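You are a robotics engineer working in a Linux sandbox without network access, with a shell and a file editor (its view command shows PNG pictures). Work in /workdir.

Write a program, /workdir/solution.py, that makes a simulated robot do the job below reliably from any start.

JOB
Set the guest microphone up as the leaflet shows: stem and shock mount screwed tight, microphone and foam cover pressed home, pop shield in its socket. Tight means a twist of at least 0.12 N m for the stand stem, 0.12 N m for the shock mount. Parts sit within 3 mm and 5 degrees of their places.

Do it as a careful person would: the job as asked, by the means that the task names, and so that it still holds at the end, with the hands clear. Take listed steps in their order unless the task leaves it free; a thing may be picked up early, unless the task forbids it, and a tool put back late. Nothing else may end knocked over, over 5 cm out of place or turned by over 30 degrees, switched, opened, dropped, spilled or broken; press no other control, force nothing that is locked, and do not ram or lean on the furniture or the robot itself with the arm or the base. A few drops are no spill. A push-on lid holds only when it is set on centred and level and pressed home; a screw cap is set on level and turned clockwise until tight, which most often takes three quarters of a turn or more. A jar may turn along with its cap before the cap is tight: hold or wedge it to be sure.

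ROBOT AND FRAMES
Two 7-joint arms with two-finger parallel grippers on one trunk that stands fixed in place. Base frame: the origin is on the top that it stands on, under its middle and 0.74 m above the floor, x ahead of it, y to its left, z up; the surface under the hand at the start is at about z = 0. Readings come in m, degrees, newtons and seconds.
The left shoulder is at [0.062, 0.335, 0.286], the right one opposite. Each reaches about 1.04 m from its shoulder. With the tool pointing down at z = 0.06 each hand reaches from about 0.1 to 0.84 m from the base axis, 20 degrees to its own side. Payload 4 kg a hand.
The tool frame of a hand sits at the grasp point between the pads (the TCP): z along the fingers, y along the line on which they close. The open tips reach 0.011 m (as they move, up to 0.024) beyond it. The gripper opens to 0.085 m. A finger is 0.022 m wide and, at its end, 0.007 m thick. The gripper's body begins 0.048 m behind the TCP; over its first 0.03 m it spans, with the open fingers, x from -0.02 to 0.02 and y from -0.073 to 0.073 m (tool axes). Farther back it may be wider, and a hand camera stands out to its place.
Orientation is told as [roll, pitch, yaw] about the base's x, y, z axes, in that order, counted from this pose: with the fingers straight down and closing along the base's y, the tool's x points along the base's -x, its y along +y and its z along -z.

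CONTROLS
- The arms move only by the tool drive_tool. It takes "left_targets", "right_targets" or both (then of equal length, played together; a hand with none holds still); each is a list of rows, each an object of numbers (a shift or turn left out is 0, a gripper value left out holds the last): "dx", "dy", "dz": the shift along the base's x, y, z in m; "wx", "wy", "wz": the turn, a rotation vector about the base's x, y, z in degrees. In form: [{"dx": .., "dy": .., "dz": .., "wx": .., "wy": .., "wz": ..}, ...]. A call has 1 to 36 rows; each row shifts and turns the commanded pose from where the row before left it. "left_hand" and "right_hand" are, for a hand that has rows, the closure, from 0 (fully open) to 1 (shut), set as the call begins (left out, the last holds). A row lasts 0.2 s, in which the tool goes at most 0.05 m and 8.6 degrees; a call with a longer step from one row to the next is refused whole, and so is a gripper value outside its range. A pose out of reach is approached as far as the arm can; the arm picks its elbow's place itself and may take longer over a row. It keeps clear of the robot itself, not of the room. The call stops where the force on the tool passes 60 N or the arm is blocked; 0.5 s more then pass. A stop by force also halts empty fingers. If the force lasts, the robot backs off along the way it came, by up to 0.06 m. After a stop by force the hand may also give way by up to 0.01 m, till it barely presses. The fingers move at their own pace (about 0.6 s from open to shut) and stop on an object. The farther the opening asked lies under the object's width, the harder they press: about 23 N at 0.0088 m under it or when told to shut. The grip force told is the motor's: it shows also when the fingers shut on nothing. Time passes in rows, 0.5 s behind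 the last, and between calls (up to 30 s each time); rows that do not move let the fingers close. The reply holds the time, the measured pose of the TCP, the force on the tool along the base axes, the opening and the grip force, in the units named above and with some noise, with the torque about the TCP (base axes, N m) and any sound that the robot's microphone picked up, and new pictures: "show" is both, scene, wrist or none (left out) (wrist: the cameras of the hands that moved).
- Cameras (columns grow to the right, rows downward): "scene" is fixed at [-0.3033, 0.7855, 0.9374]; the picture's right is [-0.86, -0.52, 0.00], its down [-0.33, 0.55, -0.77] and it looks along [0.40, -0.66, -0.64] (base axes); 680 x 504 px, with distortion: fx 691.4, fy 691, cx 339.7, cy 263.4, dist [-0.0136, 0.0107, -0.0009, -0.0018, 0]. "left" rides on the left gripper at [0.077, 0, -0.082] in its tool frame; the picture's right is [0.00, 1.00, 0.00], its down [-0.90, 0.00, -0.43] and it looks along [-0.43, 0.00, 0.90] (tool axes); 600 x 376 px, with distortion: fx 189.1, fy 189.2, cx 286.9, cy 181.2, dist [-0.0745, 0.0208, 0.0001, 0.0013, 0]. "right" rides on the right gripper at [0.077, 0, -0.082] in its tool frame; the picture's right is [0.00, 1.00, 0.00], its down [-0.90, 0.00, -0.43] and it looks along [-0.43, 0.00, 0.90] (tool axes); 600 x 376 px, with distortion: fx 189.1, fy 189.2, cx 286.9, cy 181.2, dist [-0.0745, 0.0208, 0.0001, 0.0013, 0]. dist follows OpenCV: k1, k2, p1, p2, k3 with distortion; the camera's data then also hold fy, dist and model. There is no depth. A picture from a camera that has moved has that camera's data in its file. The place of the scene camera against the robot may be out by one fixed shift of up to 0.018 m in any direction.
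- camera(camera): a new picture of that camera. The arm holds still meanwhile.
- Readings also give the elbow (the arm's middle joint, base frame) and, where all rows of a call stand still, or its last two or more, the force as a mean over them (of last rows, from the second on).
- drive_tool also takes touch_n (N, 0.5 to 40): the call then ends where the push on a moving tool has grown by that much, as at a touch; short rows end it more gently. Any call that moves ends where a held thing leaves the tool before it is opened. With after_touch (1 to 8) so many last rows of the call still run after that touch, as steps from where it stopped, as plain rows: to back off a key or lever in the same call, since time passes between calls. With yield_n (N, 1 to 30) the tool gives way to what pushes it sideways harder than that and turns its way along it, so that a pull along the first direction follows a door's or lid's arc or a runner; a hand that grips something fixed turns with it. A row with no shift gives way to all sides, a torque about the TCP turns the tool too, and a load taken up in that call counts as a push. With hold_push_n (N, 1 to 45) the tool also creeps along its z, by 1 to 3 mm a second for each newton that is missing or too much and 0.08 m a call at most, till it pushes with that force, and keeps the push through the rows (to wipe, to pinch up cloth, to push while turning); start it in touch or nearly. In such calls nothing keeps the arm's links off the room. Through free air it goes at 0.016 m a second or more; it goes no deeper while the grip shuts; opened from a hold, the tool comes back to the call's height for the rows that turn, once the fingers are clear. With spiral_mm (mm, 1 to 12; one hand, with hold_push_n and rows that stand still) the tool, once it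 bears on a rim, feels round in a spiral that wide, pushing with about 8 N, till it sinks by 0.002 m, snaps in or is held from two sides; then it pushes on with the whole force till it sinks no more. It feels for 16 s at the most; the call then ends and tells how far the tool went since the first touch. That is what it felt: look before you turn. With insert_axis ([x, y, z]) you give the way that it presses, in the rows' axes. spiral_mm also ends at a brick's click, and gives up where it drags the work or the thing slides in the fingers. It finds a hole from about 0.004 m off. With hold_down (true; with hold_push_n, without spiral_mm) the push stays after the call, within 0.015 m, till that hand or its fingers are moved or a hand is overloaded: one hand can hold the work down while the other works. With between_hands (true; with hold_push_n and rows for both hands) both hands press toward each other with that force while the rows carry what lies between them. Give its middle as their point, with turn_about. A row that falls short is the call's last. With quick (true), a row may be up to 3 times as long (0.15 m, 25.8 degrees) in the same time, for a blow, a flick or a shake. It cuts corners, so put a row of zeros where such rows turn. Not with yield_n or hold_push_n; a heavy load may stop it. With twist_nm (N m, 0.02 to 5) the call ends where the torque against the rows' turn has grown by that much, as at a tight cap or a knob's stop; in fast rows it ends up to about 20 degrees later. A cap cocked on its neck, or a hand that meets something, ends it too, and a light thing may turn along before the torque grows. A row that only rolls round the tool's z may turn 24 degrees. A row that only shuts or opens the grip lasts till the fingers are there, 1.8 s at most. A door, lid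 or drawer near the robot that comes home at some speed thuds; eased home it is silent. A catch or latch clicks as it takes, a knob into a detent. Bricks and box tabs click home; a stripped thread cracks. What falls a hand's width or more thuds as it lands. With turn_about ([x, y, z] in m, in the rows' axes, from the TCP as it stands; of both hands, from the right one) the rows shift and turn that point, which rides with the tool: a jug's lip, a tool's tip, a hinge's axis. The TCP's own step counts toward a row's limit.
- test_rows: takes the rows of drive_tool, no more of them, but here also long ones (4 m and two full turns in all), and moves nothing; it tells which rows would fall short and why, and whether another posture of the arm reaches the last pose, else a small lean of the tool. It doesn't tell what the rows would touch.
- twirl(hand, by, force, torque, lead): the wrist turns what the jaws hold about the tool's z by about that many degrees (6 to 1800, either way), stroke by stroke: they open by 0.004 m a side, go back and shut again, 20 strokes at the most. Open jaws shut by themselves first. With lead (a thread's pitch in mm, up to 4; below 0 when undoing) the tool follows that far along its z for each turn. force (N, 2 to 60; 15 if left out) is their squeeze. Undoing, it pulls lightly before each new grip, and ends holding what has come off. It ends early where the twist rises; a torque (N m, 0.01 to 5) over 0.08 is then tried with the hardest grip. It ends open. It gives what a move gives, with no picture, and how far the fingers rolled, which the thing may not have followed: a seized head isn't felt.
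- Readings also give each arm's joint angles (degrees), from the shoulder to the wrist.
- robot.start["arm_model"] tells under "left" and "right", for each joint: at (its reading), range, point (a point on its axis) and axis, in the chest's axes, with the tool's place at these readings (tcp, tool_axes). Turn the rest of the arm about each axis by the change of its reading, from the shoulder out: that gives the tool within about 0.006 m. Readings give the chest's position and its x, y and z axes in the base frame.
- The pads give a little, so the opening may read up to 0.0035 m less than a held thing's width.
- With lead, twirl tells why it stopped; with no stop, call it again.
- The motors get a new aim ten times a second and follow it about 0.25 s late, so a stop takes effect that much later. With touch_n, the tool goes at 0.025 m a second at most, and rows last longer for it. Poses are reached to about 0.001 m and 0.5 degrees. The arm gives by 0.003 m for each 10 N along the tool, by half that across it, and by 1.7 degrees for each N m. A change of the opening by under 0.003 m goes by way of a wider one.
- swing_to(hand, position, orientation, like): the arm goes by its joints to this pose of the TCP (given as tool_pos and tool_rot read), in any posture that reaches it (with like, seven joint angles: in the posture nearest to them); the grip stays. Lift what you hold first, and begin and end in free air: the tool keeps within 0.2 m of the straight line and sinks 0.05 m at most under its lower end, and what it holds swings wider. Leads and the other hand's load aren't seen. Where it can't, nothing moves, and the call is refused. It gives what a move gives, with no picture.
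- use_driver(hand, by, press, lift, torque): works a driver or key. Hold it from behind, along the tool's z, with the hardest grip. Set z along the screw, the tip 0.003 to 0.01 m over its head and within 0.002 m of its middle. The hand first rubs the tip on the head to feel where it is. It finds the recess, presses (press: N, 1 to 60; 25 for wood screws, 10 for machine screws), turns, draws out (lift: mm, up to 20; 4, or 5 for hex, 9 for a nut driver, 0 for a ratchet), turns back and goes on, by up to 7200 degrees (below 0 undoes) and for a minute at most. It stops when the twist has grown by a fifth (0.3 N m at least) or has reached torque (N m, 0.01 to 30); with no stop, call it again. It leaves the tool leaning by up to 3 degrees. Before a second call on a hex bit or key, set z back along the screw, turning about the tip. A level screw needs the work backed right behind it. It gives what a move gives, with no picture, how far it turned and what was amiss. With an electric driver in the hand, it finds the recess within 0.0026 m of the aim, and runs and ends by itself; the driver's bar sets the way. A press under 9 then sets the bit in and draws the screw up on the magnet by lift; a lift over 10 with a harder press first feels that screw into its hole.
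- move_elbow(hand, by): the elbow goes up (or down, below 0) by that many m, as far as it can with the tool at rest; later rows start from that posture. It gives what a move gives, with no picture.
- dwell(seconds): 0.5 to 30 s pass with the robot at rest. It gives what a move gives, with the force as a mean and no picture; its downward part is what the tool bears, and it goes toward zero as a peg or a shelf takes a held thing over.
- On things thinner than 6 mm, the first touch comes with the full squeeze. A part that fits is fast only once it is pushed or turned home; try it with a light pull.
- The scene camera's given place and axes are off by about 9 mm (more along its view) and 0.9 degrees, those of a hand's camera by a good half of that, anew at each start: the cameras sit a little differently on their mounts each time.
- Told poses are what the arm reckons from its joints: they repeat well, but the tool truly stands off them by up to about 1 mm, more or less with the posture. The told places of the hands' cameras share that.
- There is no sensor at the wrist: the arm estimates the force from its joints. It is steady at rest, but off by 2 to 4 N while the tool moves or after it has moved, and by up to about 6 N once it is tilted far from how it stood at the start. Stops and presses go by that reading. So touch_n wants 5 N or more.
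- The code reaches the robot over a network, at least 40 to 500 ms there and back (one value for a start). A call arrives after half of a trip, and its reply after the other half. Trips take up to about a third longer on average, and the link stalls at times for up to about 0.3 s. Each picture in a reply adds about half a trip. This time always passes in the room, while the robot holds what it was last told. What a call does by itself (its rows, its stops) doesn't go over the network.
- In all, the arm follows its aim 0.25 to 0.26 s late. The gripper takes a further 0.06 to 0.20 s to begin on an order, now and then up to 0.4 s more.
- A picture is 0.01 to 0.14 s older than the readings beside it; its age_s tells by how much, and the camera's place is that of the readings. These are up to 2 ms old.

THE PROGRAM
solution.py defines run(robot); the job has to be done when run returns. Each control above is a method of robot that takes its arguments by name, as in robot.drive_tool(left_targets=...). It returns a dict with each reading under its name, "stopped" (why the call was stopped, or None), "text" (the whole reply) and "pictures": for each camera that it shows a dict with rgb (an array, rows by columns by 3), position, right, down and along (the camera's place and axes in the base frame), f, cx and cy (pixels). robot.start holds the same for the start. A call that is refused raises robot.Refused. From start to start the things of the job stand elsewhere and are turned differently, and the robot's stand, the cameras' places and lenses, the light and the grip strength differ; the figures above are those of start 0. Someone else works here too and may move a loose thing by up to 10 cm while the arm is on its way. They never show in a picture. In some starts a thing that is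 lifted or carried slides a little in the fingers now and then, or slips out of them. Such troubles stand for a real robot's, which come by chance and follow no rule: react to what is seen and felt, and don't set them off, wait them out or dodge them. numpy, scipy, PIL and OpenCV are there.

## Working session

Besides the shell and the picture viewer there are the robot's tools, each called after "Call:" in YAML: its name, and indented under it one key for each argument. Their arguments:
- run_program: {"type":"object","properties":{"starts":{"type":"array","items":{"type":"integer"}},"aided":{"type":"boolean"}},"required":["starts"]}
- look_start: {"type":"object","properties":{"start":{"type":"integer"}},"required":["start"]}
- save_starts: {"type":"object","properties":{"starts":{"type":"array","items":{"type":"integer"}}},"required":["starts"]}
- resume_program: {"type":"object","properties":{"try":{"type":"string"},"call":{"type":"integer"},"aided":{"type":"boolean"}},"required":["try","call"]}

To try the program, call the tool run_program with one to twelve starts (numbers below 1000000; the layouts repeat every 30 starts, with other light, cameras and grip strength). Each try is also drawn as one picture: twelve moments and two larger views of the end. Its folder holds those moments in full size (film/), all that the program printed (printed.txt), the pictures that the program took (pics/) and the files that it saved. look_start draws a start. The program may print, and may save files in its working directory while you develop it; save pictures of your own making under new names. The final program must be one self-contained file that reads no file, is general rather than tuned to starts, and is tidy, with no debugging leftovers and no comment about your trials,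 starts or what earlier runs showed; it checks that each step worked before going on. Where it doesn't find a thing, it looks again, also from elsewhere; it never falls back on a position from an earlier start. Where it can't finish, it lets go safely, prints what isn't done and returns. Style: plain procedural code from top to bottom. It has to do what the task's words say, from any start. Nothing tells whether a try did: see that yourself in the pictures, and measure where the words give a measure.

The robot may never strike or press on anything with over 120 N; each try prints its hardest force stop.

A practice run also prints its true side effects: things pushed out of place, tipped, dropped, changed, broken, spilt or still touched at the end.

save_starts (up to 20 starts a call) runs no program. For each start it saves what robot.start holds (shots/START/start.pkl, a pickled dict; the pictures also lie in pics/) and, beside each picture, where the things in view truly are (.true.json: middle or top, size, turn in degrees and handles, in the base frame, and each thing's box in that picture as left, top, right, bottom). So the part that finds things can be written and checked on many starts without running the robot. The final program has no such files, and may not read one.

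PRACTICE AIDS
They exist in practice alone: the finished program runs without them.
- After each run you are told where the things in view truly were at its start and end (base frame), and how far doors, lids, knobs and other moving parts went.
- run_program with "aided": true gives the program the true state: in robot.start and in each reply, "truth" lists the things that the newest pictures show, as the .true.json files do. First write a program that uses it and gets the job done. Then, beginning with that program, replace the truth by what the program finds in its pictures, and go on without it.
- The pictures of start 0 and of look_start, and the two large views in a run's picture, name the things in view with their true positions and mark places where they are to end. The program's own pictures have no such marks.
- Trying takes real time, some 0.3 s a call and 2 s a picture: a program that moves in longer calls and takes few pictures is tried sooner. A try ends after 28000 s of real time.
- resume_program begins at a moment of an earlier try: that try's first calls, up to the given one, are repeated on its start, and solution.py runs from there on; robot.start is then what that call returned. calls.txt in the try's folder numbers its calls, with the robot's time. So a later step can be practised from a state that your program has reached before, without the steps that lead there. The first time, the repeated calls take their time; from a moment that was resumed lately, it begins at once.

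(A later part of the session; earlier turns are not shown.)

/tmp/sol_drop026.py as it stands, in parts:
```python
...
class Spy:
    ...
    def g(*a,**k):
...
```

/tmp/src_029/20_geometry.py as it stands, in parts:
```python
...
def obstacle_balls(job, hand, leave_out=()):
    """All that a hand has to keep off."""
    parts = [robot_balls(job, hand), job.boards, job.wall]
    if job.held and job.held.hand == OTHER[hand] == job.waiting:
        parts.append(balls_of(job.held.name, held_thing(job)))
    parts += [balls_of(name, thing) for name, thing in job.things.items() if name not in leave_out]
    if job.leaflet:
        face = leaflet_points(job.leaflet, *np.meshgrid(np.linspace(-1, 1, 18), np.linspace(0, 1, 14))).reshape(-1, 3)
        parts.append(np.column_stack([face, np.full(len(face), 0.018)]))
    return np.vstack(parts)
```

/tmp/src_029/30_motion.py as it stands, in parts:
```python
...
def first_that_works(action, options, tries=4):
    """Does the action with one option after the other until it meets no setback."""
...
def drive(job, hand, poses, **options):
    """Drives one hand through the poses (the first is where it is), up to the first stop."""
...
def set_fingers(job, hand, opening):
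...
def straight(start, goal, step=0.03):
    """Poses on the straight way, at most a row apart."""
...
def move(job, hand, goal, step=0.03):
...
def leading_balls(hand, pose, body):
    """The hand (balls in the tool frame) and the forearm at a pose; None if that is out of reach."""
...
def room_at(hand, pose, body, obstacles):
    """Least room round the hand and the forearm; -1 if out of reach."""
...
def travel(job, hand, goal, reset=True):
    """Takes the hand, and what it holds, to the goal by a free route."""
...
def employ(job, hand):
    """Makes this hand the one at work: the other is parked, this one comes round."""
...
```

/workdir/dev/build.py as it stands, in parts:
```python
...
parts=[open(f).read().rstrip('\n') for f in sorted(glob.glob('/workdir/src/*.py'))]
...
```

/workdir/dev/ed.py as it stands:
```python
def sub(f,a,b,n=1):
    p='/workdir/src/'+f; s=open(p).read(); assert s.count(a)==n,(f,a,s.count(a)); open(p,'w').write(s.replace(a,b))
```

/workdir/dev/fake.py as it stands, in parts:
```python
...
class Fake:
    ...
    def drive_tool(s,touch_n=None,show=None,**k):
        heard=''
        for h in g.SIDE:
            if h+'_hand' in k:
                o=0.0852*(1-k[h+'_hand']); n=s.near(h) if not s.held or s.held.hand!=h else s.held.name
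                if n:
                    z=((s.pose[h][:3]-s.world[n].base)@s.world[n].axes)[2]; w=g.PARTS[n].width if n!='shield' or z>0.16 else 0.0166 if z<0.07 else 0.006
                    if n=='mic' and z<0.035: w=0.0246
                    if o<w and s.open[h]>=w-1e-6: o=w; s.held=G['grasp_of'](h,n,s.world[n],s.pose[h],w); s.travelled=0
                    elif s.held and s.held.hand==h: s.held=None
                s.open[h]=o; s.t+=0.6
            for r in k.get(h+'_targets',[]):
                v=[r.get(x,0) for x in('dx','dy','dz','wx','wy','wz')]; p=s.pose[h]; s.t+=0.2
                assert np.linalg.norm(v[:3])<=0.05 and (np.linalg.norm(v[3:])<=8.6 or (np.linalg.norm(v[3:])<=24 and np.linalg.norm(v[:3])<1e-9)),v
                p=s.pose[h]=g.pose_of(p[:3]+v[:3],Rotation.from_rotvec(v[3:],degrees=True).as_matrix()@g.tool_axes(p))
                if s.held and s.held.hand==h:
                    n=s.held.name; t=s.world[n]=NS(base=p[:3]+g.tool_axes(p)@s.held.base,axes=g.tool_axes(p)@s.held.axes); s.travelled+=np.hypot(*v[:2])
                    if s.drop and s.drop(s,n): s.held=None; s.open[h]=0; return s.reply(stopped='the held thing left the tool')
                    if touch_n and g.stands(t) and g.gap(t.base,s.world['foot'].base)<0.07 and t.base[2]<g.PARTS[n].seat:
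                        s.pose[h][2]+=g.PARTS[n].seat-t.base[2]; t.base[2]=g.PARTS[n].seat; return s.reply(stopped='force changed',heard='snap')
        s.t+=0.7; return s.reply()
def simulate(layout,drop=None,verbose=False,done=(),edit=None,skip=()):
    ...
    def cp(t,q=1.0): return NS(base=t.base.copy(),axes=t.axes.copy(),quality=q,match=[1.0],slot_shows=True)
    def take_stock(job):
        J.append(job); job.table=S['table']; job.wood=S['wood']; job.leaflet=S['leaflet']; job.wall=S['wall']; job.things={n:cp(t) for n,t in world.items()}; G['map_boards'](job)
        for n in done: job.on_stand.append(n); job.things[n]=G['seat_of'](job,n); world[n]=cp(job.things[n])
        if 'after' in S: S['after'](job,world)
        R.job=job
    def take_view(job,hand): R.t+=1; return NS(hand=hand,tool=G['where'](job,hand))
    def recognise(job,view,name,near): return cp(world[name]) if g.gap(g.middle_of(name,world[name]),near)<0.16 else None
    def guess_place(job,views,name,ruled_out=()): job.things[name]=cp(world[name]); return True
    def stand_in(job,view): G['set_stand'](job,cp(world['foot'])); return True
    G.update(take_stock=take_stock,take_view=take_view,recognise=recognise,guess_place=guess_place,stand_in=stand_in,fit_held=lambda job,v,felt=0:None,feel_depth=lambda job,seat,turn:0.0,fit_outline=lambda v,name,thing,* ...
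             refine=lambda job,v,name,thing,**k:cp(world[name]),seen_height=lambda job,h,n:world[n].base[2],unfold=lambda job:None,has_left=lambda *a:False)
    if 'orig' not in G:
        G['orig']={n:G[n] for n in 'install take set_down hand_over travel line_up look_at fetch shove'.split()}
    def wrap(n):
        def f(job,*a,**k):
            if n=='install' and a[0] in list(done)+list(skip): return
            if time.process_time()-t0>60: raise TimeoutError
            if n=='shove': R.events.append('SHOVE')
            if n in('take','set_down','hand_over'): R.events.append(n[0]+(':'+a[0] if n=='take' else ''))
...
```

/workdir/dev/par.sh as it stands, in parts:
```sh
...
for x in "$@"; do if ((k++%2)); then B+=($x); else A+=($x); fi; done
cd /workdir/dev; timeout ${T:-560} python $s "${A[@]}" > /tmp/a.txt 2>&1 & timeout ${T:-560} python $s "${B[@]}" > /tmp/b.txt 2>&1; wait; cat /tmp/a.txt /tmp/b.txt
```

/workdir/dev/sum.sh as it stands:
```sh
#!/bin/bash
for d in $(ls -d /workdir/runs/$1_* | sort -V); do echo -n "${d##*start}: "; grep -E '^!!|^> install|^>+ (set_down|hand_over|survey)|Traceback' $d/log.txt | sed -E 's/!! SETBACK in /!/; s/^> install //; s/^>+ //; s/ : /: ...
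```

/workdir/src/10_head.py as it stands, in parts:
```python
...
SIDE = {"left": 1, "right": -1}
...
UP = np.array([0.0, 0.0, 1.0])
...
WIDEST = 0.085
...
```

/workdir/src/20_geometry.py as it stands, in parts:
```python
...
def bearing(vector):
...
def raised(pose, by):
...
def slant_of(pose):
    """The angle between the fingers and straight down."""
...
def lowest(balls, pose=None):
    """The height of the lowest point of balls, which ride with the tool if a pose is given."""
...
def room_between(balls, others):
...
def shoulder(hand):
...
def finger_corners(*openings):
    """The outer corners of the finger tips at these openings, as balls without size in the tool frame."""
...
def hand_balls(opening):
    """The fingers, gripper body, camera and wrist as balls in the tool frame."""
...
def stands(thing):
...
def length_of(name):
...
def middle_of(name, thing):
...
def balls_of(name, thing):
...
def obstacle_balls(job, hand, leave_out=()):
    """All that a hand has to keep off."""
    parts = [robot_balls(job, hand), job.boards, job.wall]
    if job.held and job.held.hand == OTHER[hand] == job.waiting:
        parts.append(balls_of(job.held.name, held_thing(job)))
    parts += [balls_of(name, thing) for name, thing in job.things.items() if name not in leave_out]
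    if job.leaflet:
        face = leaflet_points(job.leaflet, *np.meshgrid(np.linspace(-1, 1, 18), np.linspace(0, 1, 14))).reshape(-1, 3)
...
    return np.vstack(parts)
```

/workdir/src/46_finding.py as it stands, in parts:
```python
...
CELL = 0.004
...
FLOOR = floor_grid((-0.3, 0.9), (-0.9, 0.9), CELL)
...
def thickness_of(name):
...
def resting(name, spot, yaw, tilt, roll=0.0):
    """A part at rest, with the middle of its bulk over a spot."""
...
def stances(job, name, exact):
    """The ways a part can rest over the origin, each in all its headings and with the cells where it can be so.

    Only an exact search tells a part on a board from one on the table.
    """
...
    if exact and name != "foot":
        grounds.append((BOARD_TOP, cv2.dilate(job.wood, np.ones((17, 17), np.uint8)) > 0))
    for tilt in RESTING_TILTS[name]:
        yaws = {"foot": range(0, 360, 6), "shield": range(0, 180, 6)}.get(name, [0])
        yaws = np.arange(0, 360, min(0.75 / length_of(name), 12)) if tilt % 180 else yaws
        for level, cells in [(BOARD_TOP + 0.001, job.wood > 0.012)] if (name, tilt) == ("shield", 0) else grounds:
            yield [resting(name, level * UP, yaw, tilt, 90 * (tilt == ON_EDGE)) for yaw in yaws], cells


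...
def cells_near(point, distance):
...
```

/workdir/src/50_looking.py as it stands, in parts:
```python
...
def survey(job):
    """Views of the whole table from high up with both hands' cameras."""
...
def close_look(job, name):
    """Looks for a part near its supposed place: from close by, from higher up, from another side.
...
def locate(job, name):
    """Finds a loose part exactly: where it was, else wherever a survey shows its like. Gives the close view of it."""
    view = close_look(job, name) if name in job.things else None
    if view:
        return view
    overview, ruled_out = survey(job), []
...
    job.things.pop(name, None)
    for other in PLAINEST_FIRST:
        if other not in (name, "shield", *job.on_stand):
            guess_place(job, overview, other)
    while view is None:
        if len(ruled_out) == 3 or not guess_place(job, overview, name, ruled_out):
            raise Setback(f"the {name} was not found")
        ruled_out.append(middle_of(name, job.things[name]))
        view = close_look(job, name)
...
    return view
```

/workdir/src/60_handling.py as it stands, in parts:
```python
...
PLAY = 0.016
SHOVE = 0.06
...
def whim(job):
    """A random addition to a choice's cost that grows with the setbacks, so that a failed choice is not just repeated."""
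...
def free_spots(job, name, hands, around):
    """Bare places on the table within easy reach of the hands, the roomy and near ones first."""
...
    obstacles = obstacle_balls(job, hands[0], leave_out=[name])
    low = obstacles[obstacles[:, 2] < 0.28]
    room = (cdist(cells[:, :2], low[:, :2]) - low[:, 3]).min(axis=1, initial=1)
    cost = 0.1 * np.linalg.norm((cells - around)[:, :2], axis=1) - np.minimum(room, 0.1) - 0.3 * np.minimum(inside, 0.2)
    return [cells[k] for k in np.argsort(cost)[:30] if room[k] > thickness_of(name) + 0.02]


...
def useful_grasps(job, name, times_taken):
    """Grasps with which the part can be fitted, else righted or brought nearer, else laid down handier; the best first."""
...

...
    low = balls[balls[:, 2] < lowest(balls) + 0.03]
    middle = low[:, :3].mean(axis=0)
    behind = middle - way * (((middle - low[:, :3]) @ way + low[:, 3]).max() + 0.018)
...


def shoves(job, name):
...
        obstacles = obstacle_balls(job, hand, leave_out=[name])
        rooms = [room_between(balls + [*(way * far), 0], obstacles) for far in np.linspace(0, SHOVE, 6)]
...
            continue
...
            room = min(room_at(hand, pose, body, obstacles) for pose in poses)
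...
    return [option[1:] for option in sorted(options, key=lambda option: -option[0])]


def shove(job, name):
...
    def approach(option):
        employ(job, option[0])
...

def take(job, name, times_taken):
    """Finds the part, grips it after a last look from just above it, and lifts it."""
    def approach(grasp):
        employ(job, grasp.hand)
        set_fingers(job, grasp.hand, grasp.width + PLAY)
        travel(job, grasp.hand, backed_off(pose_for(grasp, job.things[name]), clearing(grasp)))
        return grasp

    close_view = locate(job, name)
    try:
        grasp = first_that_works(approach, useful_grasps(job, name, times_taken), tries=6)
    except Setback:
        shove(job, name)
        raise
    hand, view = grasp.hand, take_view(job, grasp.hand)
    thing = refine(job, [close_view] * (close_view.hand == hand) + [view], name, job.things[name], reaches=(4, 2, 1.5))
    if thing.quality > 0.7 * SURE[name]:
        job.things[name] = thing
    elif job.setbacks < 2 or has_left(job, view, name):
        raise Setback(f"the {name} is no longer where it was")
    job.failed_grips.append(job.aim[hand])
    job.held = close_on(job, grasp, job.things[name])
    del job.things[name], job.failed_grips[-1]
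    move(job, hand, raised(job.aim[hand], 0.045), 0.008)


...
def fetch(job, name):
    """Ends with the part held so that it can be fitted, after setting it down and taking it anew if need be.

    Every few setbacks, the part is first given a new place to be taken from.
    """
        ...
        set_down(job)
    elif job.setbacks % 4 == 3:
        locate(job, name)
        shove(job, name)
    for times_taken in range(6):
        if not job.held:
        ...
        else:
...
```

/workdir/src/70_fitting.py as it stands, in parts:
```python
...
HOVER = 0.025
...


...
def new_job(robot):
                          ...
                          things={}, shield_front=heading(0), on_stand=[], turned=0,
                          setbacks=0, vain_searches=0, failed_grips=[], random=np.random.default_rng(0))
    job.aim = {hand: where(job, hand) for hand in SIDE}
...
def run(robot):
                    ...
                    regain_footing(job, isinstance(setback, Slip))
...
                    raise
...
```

```bash
cd /workdir/dev; cat > /tmp/e3.py <<'E'
import sys; sys.path.insert(0,'/workdir/dev')
from ed import sub
sub('20_geometry.py','''        parts.append(np.column_stack([face, np.full(len(face), 0.018)]))
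''','''        recess = 0.012 * np.clip(1 - face[:, 2:] / 0.1, 0, 1) * job.leaflet.axes[:, 0]
        parts.append(np.column_stack([face + recess, np.full(len(face), 0.018)]))
''')
sub('46_finding.py','''    Only an exact search tells a part on a board from one on the table.
    """
    grounds = [(0, job.table > 0.03)]
''','''    Only an exact search tells a part on a board from one on the table.
    """
    grounds = [(0, True)]
''')
s=open('/workdir/src/60_handling.py').read()
a=s.index('def shoves(job, name):'); b=s.index('def take(job, name, times_taken):')
s=s[:a]+'''def shove_starts(name, thing, way):
    """Where the fingers come down to move a part along a way, and how wide: shut behind it, or open round its ends."""
    balls = balls_of(name, thing)
    low = balls[balls[:, 2] < lowest(balls) + 0.03]
    middle = low[:, :3].mean(axis=0)
    behind = middle - way * (((middle - low[:, :3]) @ way + low[:, 3]).max() + 0.018)
    starts = [(behind, bearing(way) + turn, 0) for turn in range(0, 360, 90)]
    if abs(thing.axes[2, 2]) < 0.1 and length_of(name) < 0.075:
        between_ends, opening = middle_of(name, thing) + 0.004 * way, min(length_of(name) + PLAY, WIDEST)
        starts += [(between_ends, bearing(thing.axes[:, 2]) + turn, opening) for turn in (90, 270)]
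    for (spot, yaw, opening), lean, z in itertools.product(starts, (0, 30, -30), (0.003, 0.014)):
        pose = np.array([*spot[:2], 0, yaw, lean, 0])
        if z < middle[2]:
            yield raised(pose, z - lowest(finger_corners(opening and length_of(name)), pose)), opening


def shoves(job, name):
    """Ways to move a part along the table toward more room, the best first: (hand, opening, from, to)."""
    thing, options = job.things[name], []
    balls = balls_of(name, thing)
    for hand, way in itertools.product(SIDE, map(heading, range(0, 360, 15))):
        obstacles = obstacle_balls(job, hand, leave_out=[name])
        rooms = [room_between(balls + [*(way * far), 0], obstacles) for far in np.linspace(0, SHOVE, 6)]
        inside = job.table[cells_near(middle_of(name, thing) + SHOVE * way, CELL)].min(initial=1)
        if min(rooms) < min(rooms[0] - 0.003, 0.002) or inside < 0.05:
            continue
        for start, opening in shove_starts(name, thing, way):
            body, end = hand_balls(opening), start + [*(SHOVE * way), 0, 0, 0]
            poses = [raised(start, 0.06), start, (start + end) / 2, end, raised(end, 0.06)]
            room = min(room_at(hand, pose, body, obstacles) for pose in poses)
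            if room > 0 and (opening or room_between(leading_balls(hand, start, body), balls) > 0):
                merit = min(rooms[-1], 0.05) + 2 * min(room, 0.01) - lowest(body, start) - 0.0002 * slant_of(start)
                options.append((merit + 0.005 * (hand == job.busy) - 0.005 * whim(job), hand, opening, start, end))
    return [option[1:] for option in sorted(options, key=lambda option: -option[0])]


def shove(job, name):
    """Pushes or draws a part a little way off, if it lies close to something."""
    def approach(option):
        employ(job, option[0])
        set_fingers(job, *option[:2])
        travel(job, option[0], raised(option[2], 0.06))
        return option

    thing = job.things[name]
    room = room_between(balls_of(name, thing), obstacle_balls(job, job.busy, leave_out=[name]))
    if room > 0.025 or name == "shield" and stands(thing):
        return
    hand, opening, start, end = first_that_works(approach, shoves(job, name))
    if not drive(job, hand, straight(job.aim[hand], start, 0.005), touch_n=8)["stopped"]:
        set_fingers(job, hand, 0)
        drive(job, hand, straight(start, end, 0.005), touch_n=8)
        thing.base = thing.base + (job.aim[hand] - start)[:3] * [1, 1, 0]
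        set_fingers(job, hand, opening)
    move(job, hand, job.aim[hand] + [*(0.05 * (start - end)[:3] + 0.06 * UP), 0, 0, 0], 0.01)
    set_fingers(job, hand, WIDEST)


'''+s[b:]
open('/workdir/src/60_handling.py','w').write(s)
sub('60_handling.py','''    grasp = first_that_works(approach, useful_grasps(job, name, times_taken), tries=6)
    hand, view''','''    try:
        grasp = first_that_works(approach, useful_grasps(job, name, times_taken), tries=6)
    except Setback:
        shove(job, name)
        raise
    hand, view''')
sub('60_handling.py','''    elif job.setbacks % 4 == 3:
        shove(job, name)
''','''    elif job.setbacks % 4 == 3:
        locate(job, name)
        shove(job, name)
''')
sub('60_handling.py','''    cells = FLOOR[::7, ::7][job.table[::7, ::7] > 0.08]
    for hand in hands:
        out = np.linalg.norm((cells - shoulder(hand))[:, :2], axis=1)
        cells = cells[(out > 0.28) & (out < 0.66)]
''','''    cells, inside = FLOOR[::7, ::7], job.table[::7, ::7]
    outs = np.array([np.linalg.norm((cells - shoulder(hand))[..., :2], axis=-1) for hand in hands])
    usable = (inside > 0.08) & (outs.min(axis=0) > 0.28) & (outs.max(axis=0) < 0.66)
    cells, inside = cells[usable], inside[usable]
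''')
sub('60_handling.py','''- np.minimum(room, 0.1)
''','''- np.minimum(room, 0.1) - 0.3 * np.minimum(inside, 0.2)
''')
sub('50_looking.py','''    overview, ruled_out = survey(job), []
''','''    overview, ruled_out = survey(job), []
    job.vain_searches += 1
''')
sub('50_looking.py','''        view = close_look(job, name)
    return view''','''        view = close_look(job, name)
    job.vain_searches = 0
    return view''')
sub('70_fitting.py','''setbacks=0, failed_grips=[],''','''setbacks=0, vain_searches=0, failed_grips=[],''')
sub('70_fitting.py','''if job.setbacks == MOST_SETBACKS:''','''if job.setbacks == MOST_SETBACKS or job.vain_searches == MOST_SEARCHES:''')
sub('70_fitting.py','''MOST_SETBACKS = 14
''','''MOST_SETBACKS, MOST_SEARCHES = 14, 5
''')
E
python /tmp/e3.py; cd ..; python dev/build.py final; python dev/lint.py | grep -v 'unused local'; cat dev/f3.py dev/par.sh
```

```text
2268 lines
unused globals ['run']
long lines 14
from f4 import *
for name in os.environ.get('P','shield').split():
  order=list(g.PARTS)[1:]; from collections import Counter; C=Counter()
  for L in map(int,sys.argv[1:]):
    for rep in range(int(os.environ.get('N',2))):
        drop,st=dropper(L,rep,name); R=simulate(L,drop=drop,done=order[:order.index(name)],skip=order[order.index(name)+1:])
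        ev=squeeze(R.events).replace('t:','').replace(name,''); ev=ev[ev.find('slipped')+7:]
        if R.out or R.cpu>20 or "SHOVE" in ev: print(name,f'{L}/{rep}',st.get('pose'),f'c{R.cpu:.0f}',ev[:190],'FAIL' if R.out else '',flush=True)
        else: C[(R.events.count('s'),R.events.count('h'))]+=1
  print(name,dict(C),flush=True)
#!/bin/bash
# par.sh script args... : split args over two processes
export OMP_NUM_THREADS=1 OPENBLAS_NUM_THREADS=1; s=$1; shift; A=(); B=(); k=0
for x in "$@"; do if ((k++%2)); then B+=($x); else A+=($x); fi; done
cd /workdir/dev; timeout ${T:-560} python $s "${A[@]}" > /tmp/a.txt 2>&1 & timeout ${T:-560} python $s "${B[@]}" > /tmp/b.txt 2>&1; wait; cat /tmp/a.txt /tmp/b.txt
```

```bash
cd /workdir/dev; cat f4.py; ./par.sh fake.py $(seq 0 29) | cut -c1-200 | grep -E '!|Not|TIME|Error|SHOVE| s | h ' 
```

```text
from fake import *
import os,cv2
np.set_printoptions(precision=3,suppress=True,linewidth=200)
def dropper(L,rep,name):
    rng=np.random.default_rng(L*10+rep); st=dict(done=False,at=rng.uniform(0.02,0.22))
    def drop(R,n):
        if st['done'] or n!=name or R.travelled<st['at']: return False
        c=g.middle_of(n,R.world[n])*[1,1,0]; job=R.job
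        obs=G['obstacle_balls'](job,'left',leave_out=[n])
        for k in range(200):
            yaw=rng.uniform(0,360); p=c+np.r_[rng.normal(0,0.04+k*0.001,2),0]
            t=g.thing_at(p+g.thickness_of(n)*g.UP-g.heading(yaw)*g.length_of(n)/2,yaw,90)
            b=g.balls_of(n,t)
            if g.room_between(b,obs)>-0.003 and b[:,0].min()>0 and ((b[:,:3]-job.leaflet.base)@job.leaflet.axes)[:,0].max()<0: break
        R.world[n]=t; st['done']=True; st['pose']=(p.round(2)[:2].tolist(),round(yaw)); return True
    return drop,st
class Stop(Exception): pass
if __name__=='__main__':
  name=os.environ.get('P','shield'); order=list(g.PARTS)[1:]
  for a in sys.argv[1:]:
    L,rep=map(int,a.split('/')); drop,st=dropper(L,rep,name)
    def verbose(n,job,a,e):
        if isinstance(e,G['Slip']): return
        print(L,rep,n,e,st.get('pose'),'cpu',round(time.process_time()-t0))
        if n=='travel':
            hand,goal=a[0],np.array(a[1]); start=job.aim[hand]; body=G['body_of'](job,hand); obs=G['obstacle_balls'](job,hand)
            print('  ',hand,job.held and job.held.name,'start',start,round(g.room_at(hand,start,body,obs),3),'goal',goal,round(g.room_at(hand,goal,body,obs),3),g.station_of(hand,start),g.station_of(hand,goal))
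            a,b=g.station_of(hand,start),g.station_of(hand,goal); z=max(a[2],b[2],0.12)
            st_=[a,g.raised(a,z-a[2]),g.raised(b,z-b[2]),b]
            for pr in zip(st_,st_[1:]):
              for p in g.poses_between(hand,*pr):
                arm=g.posture(hand,p)
                if arm is None: print('     unreach',p); continue
                B=np.vstack([g.placed(body,p[:3],g.tool_axes(p)),np.linspace([*arm.elbow,0.06],[*arm.wrist,0.056],6)]); D=g.cdist(B[:,:3],obs[:,:3])-B[:,3:]-obs[:,3]; i,j=np.unravel_index(D.argmin(),D.shape)
                if D.min()<0.016: print('    ',p,round(D.min(),3),B[i],obs[j])
        if n=='take':
            t=job.things[name]
            for hand in g.SIDE:
                obs=G['obstacle_balls'](job,hand,leave_out=[name]); r=[]
                for pose,w in g.grip_poses(name,t):
                    gr=g.grasp_of(hand,name,t,pose,w); r.append((round(g.room_to_work(gr,pose,obs),3),round(g.slant_of(pose)),w,round(g.room_between(g.hand_balls(w+g.PLAY),g.balls_of(name,gr)),3)))
                print('  ',hand,len(r),sorted(r)[::-1][:6], 'can fit',G['can_fit'](job,g.top_grasp(hand,name)))
        raise Stop
    t0=time.process_time()
    try: simulate(L,drop=drop,done=order[:order.index(name)],verbose=verbose); print(L,rep,'ok',round(time.process_time()-t0))
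    except Stop: pass
6 t551 cpu8 t:stemR0/0 t:mountR15/15 t:micR45/45 s t:micR0/0 t:foamR0/0 t:shieldR0/0
26 t717 cpu9 t:stemR15/105 s t:stemR45/45 s t:stemR0/0 t:mountR15/105 s t:mountR45/45 s t:mountR0/0 t:micR0/0 t:foamL15/15 t:shieldR0/0
5 t594 cpu5 t:stemR45/45 s t:stemR0/0 t:mountR15/15 t:micR15/15 t:foamR0/0 t:shieldR0/0
9 t775 cpu7 t:stemL15/15 t:mountL30/30 s t:mountR0/0 t:micR0/0 t:foamR0/0 t:shieldL30/30
11 t602 cpu8 t:stemR0/0 t:mountR0/0 t:micL45/45 s t:micL0/0 t:foamL0/0 t:shieldR0/0
23 t622 cpu6 t:stemR0/0 t:mountL45/45 s t:mountL0/0 t:micL0/0 t:foamR0/0 t:shieldR0/0
```

```bash
cd /workdir/dev; python - <<'E'
s=open('f4.py').read()
s=s.replace('''            b=g.balls_of(n,t)
''','''            if os.environ.get('MODE')=='edge': t=g.resting(n,p,yaw,g.ON_EDGE,90)
            if os.environ.get('MODE')=='roll': t=g.resting(n,p,yaw,90,rng.uniform(-30,30))
            if os.environ.get('MODE')=='wall':
                lf=job.leaflet; p=lf.base-lf.axes[:,0]*(g.thickness_of(n)*0.51+rng.uniform(0,0.004))+lf.axes[:,1]*rng.uniform(-0.17,0.17); yaw=g.bearing(lf.axes[:,1])+180*rng.integers(2)
                t=g.resting(n,p,yaw,90); break
            b=g.balls_of(n,t)
''')
open('f4.py','w').write(s)
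E
MODE=edge P=shield N=1 T=200 ./par.sh f3.py 0 1 2 3 4 5 6 7 8 9 10 11 12 13 14 15 | cut -c1-220; MODE=wall P="stem mic foam" N=1 T=330 ./par.sh f3.py 0 1 2 3 4 5 6 7 | cut -c1-220
```

```text
shield 2/0 ([0.24, -0.29], 32) c62  out L154/75 s !travel:no free way for the lex8 s !travel:no free way for the lex8 s !travel:no free way for the lex8 s !travel:no free way for the lex8 s !travel:no free way for the le
shield 6/0 ([0.31, -0.22], 10) c61  out L124/45 !travel:no free way for the lex2 s !travel:no free way for the lex11 s !travel:no free way for the lex11 s !travel:no free way for the lex3 FAIL
shield 12/0 ([0.21, -0.01], 21) c63  out L124/45 !travel:no free way for the lex4 s !travel:no free way for the lex14 s !travel:no free way for the lex11 FAIL
shield {(0, 1): 1, (1, 1): 1, (0, 0): 3}
shield 5/0 ([0.28, -0.21], 45) c61  out L124/45 !travel:no free way for the lex4 s !travel:no free way for the lex14 s !travel:no free way for the lex14 s !travel:no free way for the le FAIL
shield {(0, 1): 5, (0, 0): 2}
stem 0/0 ([0.45, 0.15], 271) c6  out o  SHOVE !take:no way to do it within L45/45 s L0/0 
stem 2/0 ([0.45, -0.25], 94) c6  out o  SHOVE !take:no way to do it within R45/45 s R0/0 
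stem 4/0 ([0.43, 0.01], 277) c5  out o  SHOVE !take:no way to do it within R45/45 s L0/0 
stem 6/0 ([0.47, 0.09], 102) c5  out o  SHOVE !take:no way to do it within L45/45 s L0/0 
stem {}
mic {(2, 0): 3, (3, 0): 1}
foam {(2, 0): 4}
stem 1/0 ([0.45, -0.32], 95) c6  out o  SHOVE !take:no way to do it within R45/45 s R0/0 
stem 3/0 ([0.41, 0.08], 97) c7  out o  SHOVE !take:no way to do it within R45/45 s R0/0 
stem 5/0 ([0.44, 0.27], 262) c6  out o  SHOVE !take:no way to do it within R45/45 s R0/0 
stem 7/0 ([0.39, 0.06], 90) c5  out o  SHOVE !take:no way to do it within R45/45 s R0/0 
stem {}
mic 5/0 ([0.43, 0.27], 262) c18  out of  SHOVE !shove:no way to do it within  SHOVE !shove:no way to do it within SHOVE !shove:no way to do it within  SHOVE !shove:no way to do it within  SHOVE !shove:no way to do it wit
mic {(0, 0): 1, (2, 0): 2}
foam {(2, 0): 4}
```

```bash
cd /workdir/dev; python - <<'E'
s=open('fake.py').read()
s=s.replace("refine=lambda job,v,name,thing,**k:cp(world[name])","refine=lambda job,v,name,thing,**k:like(cp(world[name]),thing,name)")
s=s.replace("    def take_stock(job):","    def like(t,o,n):\n        if n=='shield' and t.axes[:,0]@o.axes[:,0]<-0.5: t.axes=t.axes*[-1,-1,1]\n        return t\n    def take_stock(job):")
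s=s.replace("z<0.07 else 0.006","z<0.075 else 0.006")
open('fake.py','w').write(s)
E
MODE=edge P=shield N=1 T=150 ./par.sh f3.py 2 5 6 12 16 17 18 19 20 21 22 23 | cut -c1-220; MODE=roll P=shield N=1 T=250 ./par.sh f3.py $(seq 0 29) | cut -c1-220; MODE=wall P=mic python f4.py 5/0 | cut -c1-300
```

```text
shield {(1, 0): 1, (0, 0): 1, (1, 2): 1, (0, 1): 3}
shield {(0, 0): 5, (0, 1): 1}
shield {(0, 1): 14, (1, 1): 1}
shield {(0, 1): 15}
5 0 shove no way to do it within reach ([0.43, 0.27], 262) cpu 2
```

```bash
cd /workdir/dev; cat > /tmp/e4.py <<'E'
import sys; sys.path.insert(0,'/workdir/dev')
from ed import sub
sub('60_handling.py','''    starts = [(behind, bearing(way) + turn, 0) for turn in range(0, 360, 90)]
    if abs(thing.axes[2, 2]) < 0.1 and length_of(name) < 0.075:
        between_ends, opening = middle_of(name, thing) + 0.004 * way, min(length_of(name) + PLAY, WIDEST)
        starts += [(between_ends, bearing(thing.axes[:, 2]) + turn, opening) for turn in (90, 270)]
    for (spot, yaw, opening), lean, z in itertools.product(starts, (0, 30, -30), (0.003, 0.014)):
        pose = np.array([*spot[:2], 0, yaw, lean, 0])
        if z < middle[2]:
            yield raised(pose, z - lowest(finger_corners(opening and length_of(name)), pose)), opening
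''','''    starts = [(behind + aside * np.cross(UP, way), bearing(way) + turn, 0, 0)
              for aside in (0, 0.009, -0.009) for turn in range(0, 360, 90)]
    length = length_of(name)
    if abs(thing.axes[2, 2]) < 0.1 and length < 0.075:
        starts += [(middle_of(name, thing) + 0.004 * way, bearing(thing.axes[:, 2]) + turn, length, min(length + PLAY, WIDEST))
                   for turn in (90, 270)]
    for (spot, yaw, width, opening), lean, z in itertools.product(starts, (0, 30, -30), (0.003, 0.014)):
        pose = np.array([*spot[:2], 0, yaw, lean, 0])
        if z < middle[2]:
            yield raised(pose, z - lowest(finger_corners(width), pose)), opening
''')
sub('60_handling.py','''            poses = [raised(start, 0.06), start, (start + end) / 2, end, raised(end, 0.06)]
            room = min(room_at(hand, pose, body, obstacles) for pose in poses)
            if room > 0 and''','''            room = room_at(hand, start, body, obstacles)
            for pose in (raised(start, 0.06), (start + end) / 2, end, raised(end, 0.06)):
                room = min(room, room_at(hand, pose, body, obstacles)) if room > 0 else room
            if room > 0 and''')
sub('60_handling.py','''                merit = min(rooms[-1], 0.05) + 2 * min(room, 0.01) - lowest(body, start) - 0.0002 * slant_of(start)
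                options.append((merit + 0.005 * (hand == job.busy) - 0.005 * whim(job), hand, opening, start, end))
''','''                off_centre = abs(np.cross(way, middle_of(name, thing) - start[:3])[2])
                cost = lowest(body, start) + 0.0002 * slant_of(start) + off_centre + 0.005 * (whim(job) + (hand != job.busy))
                options.append((cost - min(rooms[-1], 0.05) - 2 * min(room, 0.01), hand, opening, start, end))
''')
sub('60_handling.py','''    return [option[1:] for option in sorted(options, key=lambda option: -option[0])]''','''    return [option[1:] for option in sorted(options, key=lambda option: option[0])]''')
E
python /tmp/e4.py; MODE=wall P="mic stem" N=1 T=250 ./par.sh f3.py 5 8 9 10 11 12 | cut -c1-220; cd ..; python dev/build.py dev trace.py; python dev/lint.py | grep -v 'unused local'
```

```text
mic 5/0 ([0.43, 0.27], 262) c6  out of  SHOVE !take:no way to do it within L0/90 s L45/45 s L0/0 
mic 11/0 ([0.41, 0.19], 280) c8  out of  SHOVE !take:no way to do it within L47/135 s L45/45 s L0/0 
mic {(1, 0): 1}
stem 5/0 ([0.44, 0.27], 262) c4  out o  SHOVE !take:no way to do it within R45/45 s R0/0 
stem 9/0 ([0.35, -0.09], 75) c4  out o  SHOVE !take:no way to do it within R45/45 s R0/0 
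stem 11/0 ([0.42, 0.19], 280) c4  out o  SHOVE !take:no way to do it within R45/45 s R0/0 
stem {}
mic {(2, 0): 3}
stem 8/0 ([0.46, -0.1], 82) c5  out o  SHOVE !take:no way to do it within R45/45 s R0/0 
stem 10/0 ([0.49, 0.07], 96) c5  out o  SHOVE !take:no way to do it within R45/45 s R0/0 
stem 12/0 ([0.46, 0.09], 95) c4  out o  SHOVE !take:no way to do it within L45/45 s L0/0 
stem {}
2370 lines
unused globals ['tlog']
long lines 28
```

Call:
run_program:
  starts: [47,48,49,50,51,52,53,54,55,56,57,58]
  aided: true

```text
start 47: the program ran to its end; ended at 965 s after 362 calls; force stops 0; side effects: none; picture: runs/030_start47/film.png
truly, at the start (base frame, m): stand foot middle [0.16, -0.142, 0.019], turned 76.0 degrees; pop shield middle [0.321, -0.4, 0.128], turned -64.0 degrees; stand stem middle [0.169, 0.151, 0.036], turned -105.0 degrees; shock mount middle [0.298, 0.157, 0.024], turned 95.0 degrees; guest microphone middle [0.169, 0.008, 0.058], turned -174.0 degrees; foam cover middle [0.174, -0.305, 0.027], turned 89.0 degrees; microphone leaflet middle [0.509, -0.014, 0.133], turned -105.0 degrees; parts block middle [0.299, -0.355, 0.019], turned -64.0 degrees; peg board middle [0.244, 0.29, 0.011], turned -90.0 degrees
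truly, at the end (base frame, m): stand foot middle [0.16, -0.142, 0.019], turned 71.0 degrees; pop shield middle [0.178, -0.086, 0.127], turned 71.0 degrees; stand stem middle [0.159, -0.144, 0.062], turned 0.0 degrees; shock mount middle [0.159, -0.144, 0.11], turned 53.0 degrees; guest microphone middle [0.159, -0.144, 0.164], turned -163.0 degrees; foam cover middle [0.159, -0.144, 0.209], turned 40.0 degrees; parts block middle [0.299, -0.355, 0.019], turned -64.0 degrees

start 48: the program ran to its end; ended at 1070 s after 344 calls; force stops 0; side effects: none; picture: runs/030_start48/film.png
truly, at the start (base frame, m): stand foot middle [0.195, -0.065, 0.019], turned 179.0 degrees; pop shield middle [0.215, -0.475, 0.128], turned -68.0 degrees; stand stem middle [0.254, 0.214, 0.048], turned 121.0 degrees; shock mount middle [0.101, 0.087, 0.024], turned 161.0 degrees; guest microphone middle [0.194, -0.43, 0.07], turned -89.0 degrees; foam cover middle [0.136, -0.2, 0.027], turned -72.0 degrees; microphone leaflet middle [0.481, -0.232, 0.133], turned -101.0 degrees; parts block middle [0.197, -0.429, 0.019], turned -68.0 degrees; peg board middle [0.288, 0.215, 0.011], turned -69.0 degrees
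truly, at the end (base frame, m): stand foot middle [0.194, -0.066, 0.019], turned 172.0 degrees; pop shield middle [0.134, -0.058, 0.127], turned 172.0 degrees; stand stem middle [0.196, -0.066, 0.062], turned 163.0 degrees; shock mount middle [0.196, -0.066, 0.11], turned -158.0 degrees; guest microphone middle [0.196, -0.066, 0.164], turned 132.0 degrees; foam cover middle [0.196, -0.066, 0.209], turned -82.0 degrees; parts block middle [0.197, -0.429, 0.019], turned -68.0 degrees

start 49: the program ran to its end; ended at 858 s after 310 calls; force stops 0; side effects: none; picture: runs/030_start49/film.png
truly, at the start (base frame, m): stand foot middle [0.336, -0.083, 0.019], turned -28.0 degrees; pop shield middle [0.373, -0.514, 0.128], turned -96.0 degrees; stand stem middle [0.321, 0.299, 0.036], turned -83.0 degrees; shock mount middle [0.153, 0.057, 0.024], turned -2.0 degrees; guest microphone middle [0.323, -0.251, 0.058], turned 18.0 degrees; foam cover middle [0.149, -0.224, 0.027], turned -97.0 degrees; microphone leaflet middle [0.565, -0.031, 0.133], turned -93.0 degrees; parts block middle [0.379, -0.465, 0.019], turned -96.0 degrees; peg board middle [0.188, 0.191, 0.011], turned -76.0 degrees
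truly, at the end (base frame, m): stand foot middle [0.336, -0.082, 0.019], turned -31.0 degrees; pop shield middle [0.387, -0.112, 0.127], turned -32.0 degrees; stand stem middle [0.334, -0.08, 0.062], turned -53.0 degrees; shock mount middle [0.334, -0.08, 0.11], turned 26.0 degrees; guest microphone middle [0.334, -0.08, 0.164], turned 16.0 degrees; foam cover middle [0.334, -0.08, 0.209], turned -68.0 degrees

start 50: the program ran to its end; ended at 957 s after 328 calls; force stops 0; side effects: none; picture: runs/030_start50/film.png
truly, at the start (base frame, m): stand foot middle [0.269, -0.074, 0.019], turned -41.0 degrees; pop shield middle [0.266, -0.437, 0.128], turned -118.0 degrees; stand stem middle [0.361, 0.156, 0.036], turned -56.0 degrees; shock mount middle [0.142, 0.235, 0.024], turned 46.0 degrees; guest microphone middle [0.161, -0.379, 0.058], turned -76.0 degrees; foam cover middle [0.18, -0.226, 0.027], turned -151.0 degrees; microphone leaflet middle [0.562, -0.015, 0.133], turned -105.0 degrees; parts block middle [0.289, -0.393, 0.019], turned -118.0 degrees
truly, at the end (base frame, m): stand foot middle [0.269, -0.074, 0.019], turned -46.0 degrees; pop shield middle [0.31, -0.116, 0.127], turned -46.0 degrees; stand stem middle [0.267, -0.072, 0.062], turned -101.0 degrees; shock mount middle [0.267, -0.072, 0.11], turned 132.0 degrees; guest microphone middle [0.267, -0.072, 0.164], turned -176.0 degrees; foam cover middle [0.267, -0.072, 0.209], turned -138.0 degrees; parts block middle [0.289, -0.393, 0.019], turned -118.0 degrees

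start 51: the program ran to its end; ended at 875 s after 318 calls; force stops 0; side effects: none; picture: runs/030_start51/film.png
truly, at the start (base frame, m): stand foot middle [0.304, -0.231, 0.019], turned 57.0 degrees; pop shield middle [0.242, -0.638, 0.128], turned -99.0 degrees; stand stem middle [0.366, -0.042, 0.036], turned 30.0 degrees; shock mount middle [0.178, 0.09, 0.036], turned 147.0 degrees; guest microphone middle [0.192, -0.384, 0.058], turned -63.0 degrees; foam cover middle [0.364, -0.402, 0.027], turned 51.0 degrees; microphone leaflet middle [0.557, -0.221, 0.133], turned -91.0 degrees; parts block middle [0.25, -0.589, 0.019], turned -99.0 degrees
truly, at the end (base frame, m): stand foot middle [0.305, -0.231, 0.019], turned 56.0 degrees; pop shield middle [0.338, -0.182, 0.127], turned 56.0 degrees; stand stem middle [0.303, -0.233, 0.062], turned 138.0 degrees; shock mount middle [0.303, -0.233, 0.11], turned -148.0 degrees; guest microphone middle [0.303, -0.233, 0.164], turned -6.0 degrees; foam cover middle [0.303, -0.233, 0.209], turned 126.0 degrees

start 52: the program ran to its end; ended at 930 s after 318 calls; force stops 0; side effects: none; picture: runs/030_start52/film.png
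truly, at the start (base frame, m): stand foot middle [0.231, 0.031, 0.019], turned 85.0 degrees; pop shield middle [0.134, -0.223, 0.128], turned -85.0 degrees; stand stem middle [0.305, 0.492, 0.036], turned -34.0 degrees; shock mount middle [0.272, 0.218, 0.024], turned -128.0 degrees; guest microphone middle [0.363, -0.232, 0.058], turned 46.0 degrees; foam cover middle [0.161, 0.211, 0.027], turned -71.0 degrees; microphone leaflet middle [0.504, 0.173, 0.133], turned -94.0 degrees; peg board middle [0.244, 0.39, 0.011], turned -90.0 degrees; parts block middle [0.129, -0.174, 0.019], turned -85.0 degrees
truly, at the end (base frame, m): stand foot middle [0.231, 0.031, 0.019], turned 85.0 degrees; pop shield middle [0.236, 0.09, 0.127], turned 85.0 degrees; stand stem middle [0.231, 0.028, 0.062], turned -148.0 degrees; shock mount middle [0.231, 0.028, 0.11], turned -85.0 degrees; guest microphone middle [0.231, 0.028, 0.164], turned 82.0 degrees; foam cover middle [0.231, 0.028, 0.209], turned -67.0 degrees; peg board middle [0.244, 0.39, 0.011], turned -90.0 degrees

start 53: the program ran to its end; ended at 1087 s after 365 calls; force stops 0; side effects: none; picture: runs/030_start53/film.png
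truly, at the start (base frame, m): stand foot middle [0.273, 0.2, 0.019], turned 80.0 degrees; pop shield middle [0.314, -0.109, 0.128], turned -116.0 degrees; stand stem middle [0.237, 0.324, 0.036], turned -99.0 degrees; shock mount middle [0.091, 0.433, 0.036], turned -86.0 degrees; guest microphone middle [0.151, -0.164, 0.058], turned 9.0 degrees; parts block middle [0.336, -0.064, 0.019], turned -116.0 degrees; microphone leaflet middle [0.581, 0.223, 0.133], turned -99.0 degrees; peg board middle [0.137, 0.502, 0.011], turned -106.0 degrees
truly, at the end (base frame, m): stand foot middle [0.272, 0.202, 0.019], turned 70.0 degrees; pop shield middle [0.292, 0.258, 0.127], turned 70.0 degrees; stand stem middle [0.271, 0.199, 0.062], turned -58.0 degrees; shock mount middle [0.271, 0.199, 0.11], turned -168.0 degrees; guest microphone middle [0.271, 0.199, 0.164], turned 50.0 degrees; foam cover middle [0.271, 0.199, 0.209], turned 0.0 degrees

start 54: the program ran to its end; ended at 988 s after 321 calls; force stops 0; side effects: none; picture: runs/030_start54/film.png
truly, at the start (base frame, m): stand foot middle [0.241, -0.195, 0.019], turned 15.0 degrees; pop shield middle [0.267, -0.576, 0.128], turned -60.0 degrees; stand stem middle [0.154, 0.053, 0.036], turned -159.0 degrees; shock mount middle [0.155, 0.165, 0.024], turned 88.0 degrees; guest microphone middle [0.213, -0.527, 0.07], turned -6.0 degrees; foam cover middle [0.278, -0.334, 0.027], turned -111.0 degrees; microphone leaflet middle [0.504, -0.095, 0.133], turned -89.0 degrees; parts block middle [0.242, -0.532, 0.019], turned -60.0 degrees; peg board middle [0.245, 0.09, 0.011], turned -90.0 degrees
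truly, at the end (base frame, m): stand foot middle [0.239, -0.195, 0.019], turned 15.0 degrees; pop shield middle [0.296, -0.18, 0.127], turned 15.0 degrees; stand stem middle [0.237, -0.196, 0.062], turned -125.0 degrees; shock mount middle [0.237, -0.196, 0.11], turned 151.0 degrees; guest microphone middle [0.237, -0.196, 0.164], turned -61.0 degrees; foam cover middle [0.237, -0.196, 0.209], turned -116.0 degrees

start 55: the program ran to its end; ended at 899 s after 321 calls; force stops 0; side effects: none; picture: runs/030_start55/film.png
truly, at the start (base frame, m): stand foot middle [0.224, -0.04, 0.019], turned -6.0 degrees; pop shield middle [0.279, -0.351, 0.128], turned -124.0 degrees; stand stem middle [0.343, 0.333, 0.036], turned 146.0 degrees; shock mount middle [0.304, 0.166, 0.024], turned 135.0 degrees; guest microphone middle [0.371, -0.341, 0.058], turned 0.0 degrees; foam cover middle [0.257, -0.163, 0.027], turned -106.0 degrees; microphone leaflet middle [0.57, -0.119, 0.133], turned -90.0 degrees; parts block middle [0.306, -0.309, 0.019], turned -124.0 degrees; peg board middle [0.245, 0.229, 0.011], turned -89.0 degrees
truly, at the end (base frame, m): stand foot middle [0.224, -0.04, 0.019], turned -13.0 degrees; pop shield middle [0.282, -0.053, 0.127], turned -13.0 degrees; stand stem middle [0.222, -0.039, 0.062], turned 164.0 degrees; shock mount middle [0.222, -0.039, 0.11], turned 83.0 degrees; guest microphone middle [0.222, -0.039, 0.164], turned 77.0 degrees; foam cover middle [0.222, -0.039, 0.209], turned -109.0 degrees; parts block middle [0.306, -0.31, 0.019], turned -124.0 degrees

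start 56: the program ran to its end; ended at 1136 s after 406 calls; force stops 0; side effects: none; picture: runs/030_start56/film.png
truly, at the start (base frame, m): stand foot middle [0.374, -0.099, 0.019], turned -172.0 degrees; pop shield middle [0.27, -0.602, 0.128], turned -75.0 degrees; stand stem middle [0.137, 0.025, 0.012], turned -51.0 degrees; shock mount middle [0.068, 0.197, 0.027], turned 37.0 degrees; guest microphone middle [0.365, -0.219, 0.058], turned -95.0 degrees; foam cover middle [0.181, -0.343, 0.027], turned 95.0 degrees; microphone leaflet middle [0.601, -0.257, 0.133], turned -95.0 degrees; parts block middle [0.257, -0.554, 0.019], turned -75.0 degrees
truly, at the end (base frame, m): stand foot middle [0.374, -0.101, 0.019], turned 180.0 degrees; pop shield middle [0.314, -0.1, 0.127], turned 179.0 degrees; stand stem middle [0.376, -0.101, 0.062], turned -138.0 degrees; shock mount middle [0.376, -0.101, 0.11], turned 78.0 degrees; guest microphone middle [0.376, -0.101, 0.164], turned -85.0 degrees; foam cover middle [0.376, -0.101, 0.209], turned -6.0 degrees

start 57: the program ran to its end; ended at 905 s after 320 calls; force stops 0; side effects: none; picture: runs/030_start57/film.png
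truly, at the start (base frame, m): stand foot middle [0.223, 0.037, 0.019], turned -110.0 degrees; pop shield middle [0.353, -0.231, 0.128], turned -85.0 degrees; stand stem middle [0.304, 0.199, 0.036], turned -77.0 degrees; shock mount middle [0.154, 0.39, 0.024], turned -107.0 degrees; guest microphone middle [0.163, -0.133, 0.058], turned 134.0 degrees; foam cover middle [0.086, -0.235, 0.027], turned -14.0 degrees; microphone leaflet middle [0.542, 0.042, 0.133], turned -90.0 degrees; parts block middle [0.349, -0.182, 0.019], turned -85.0 degrees; peg board middle [0.247, 0.386, 0.011], turned -52.0 degrees
truly, at the end (base frame, m): stand foot middle [0.223, 0.038, 0.019], turned -110.0 degrees; pop shield middle [0.203, -0.018, 0.127], turned -110.0 degrees; stand stem middle [0.224, 0.04, 0.062], turned -106.0 degrees; shock mount middle [0.224, 0.04, 0.11], turned -15.0 degrees; guest microphone middle [0.224, 0.04, 0.164], turned 124.0 degrees; foam cover middle [0.224, 0.04, 0.209], turned -114.0 degrees; peg board middle [0.247, 0.386, 0.011], turned -52.0 degrees

start 58: the program ran to its end; ended at 1098 s after 378 calls; force stops 0; side effects: none; picture: runs/030_start58/film.png
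truly, at the start (base frame, m): stand foot middle [0.337, 0.187, 0.019], turned 90.0 degrees; pop shield middle [0.277, -0.24, 0.128], turned -63.0 degrees; stand stem middle [0.188, 0.256, 0.036], turned 20.0 degrees; shock mount middle [0.241, 0.477, 0.024], turned 25.0 degrees; guest microphone middle [0.268, -0.166, 0.07], turned -116.0 degrees; foam cover middle [0.22, -0.025, 0.027], turned -97.0 degrees; peg board middle [0.334, 0.429, 0.011], turned -69.0 degrees; microphone leaflet middle [0.566, 0.102, 0.133], turned -92.0 degrees; parts block middle [0.254, -0.195, 0.019], turned -63.0 degrees
truly, at the end (base frame, m): stand foot middle [0.338, 0.187, 0.019], turned 89.0 degrees; pop shield middle [0.338, 0.247, 0.127], turned 90.0 degrees; stand stem middle [0.337, 0.185, 0.062], turned 43.0 degrees; shock mount middle [0.337, 0.185, 0.11], turned -22.0 degrees; guest microphone middle [0.337, 0.185, 0.164], turned 84.0 degrees; foam cover middle [0.337, 0.185, 0.209], turned -77.0 degrees; parts block middle [0.254, -0.195, 0.019], turned -63.0 degrees
```

```bash
cd /workdir; W=500 dev/sum.sh 030; python dev/pk.py 030 | cut -c1-200 | tail -30; cp -r src /tmp/src_030
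```

```text
47: survey; stem; mount; mic; foam; shield
48: survey; stem; mount; mic; foam; shield
49: survey; stem; mount; mic; foam; shield
50: survey; stem; mount; mic; foam; shield
51: survey; stem; mount; mic; foam; shield
52: survey; stem; mount; mic; foam; shield
53: survey; stem; mount; set_down; mic; foam; shield
54: survey; stem; mount; mic; foam; shield
55: survey; stem; mount; mic; foam; shield
56: survey; stem; set_down x2; mount; set_down x2; mic; foam; shield
57: survey; stem; mount; mic; foam; shield
58: survey; stem; !travel right:stem slipped; stem; mount; mic; foam; shield; !travel left:shield slipped; shield; hand_over
47 st-1.8/10 mo-1.4/1 mi-0.6/1 fo1.7/1 sh-1.9/1
48 st1.8/3 mo-0.6/1 mi-0.5/1 fo2.9/1 sh-0.0/2
49 st1.8/2 mo-1.3/1 mi-5.9 mi-0.2/1 fo-0.2/1 sh0.3/1
50 st0.8/1 mo-0.3/1 mi-1.6/1 fo0.3/1 sh0.4/2
51 st0.3/3 mo-1.0/1 mi-0.5/1 fo0.3/1 sh-0.7/5
52 st1.3/1 mo-0.7/1 mi-0.1/1 fo-0.1/1 sh0.7/1
53 st0.6/1 mo-0.7/1 mi-0.4/1 fo0.2/1 sh0.6/5
54 st1.3/1 mo-1.1/1 mi-0.3/1 fo1.0/1 sh-1.0/1
55 st0.8/1 mo-0.8/1 mi-0.8/1 fo0.8/1 sh-0.5/1
56 st0.7/1 mo-1.1/1 mi-0.5/1 fo2.3/1 sh0.6/1
57 st0.4/1 mo-1.2/1 mi-0.6/1 fo0.6/1 sh0.8/1
58 st0.5/1 mo0.1/1 mi-1.0/1 fo1.9/1 sh3.3/1
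```

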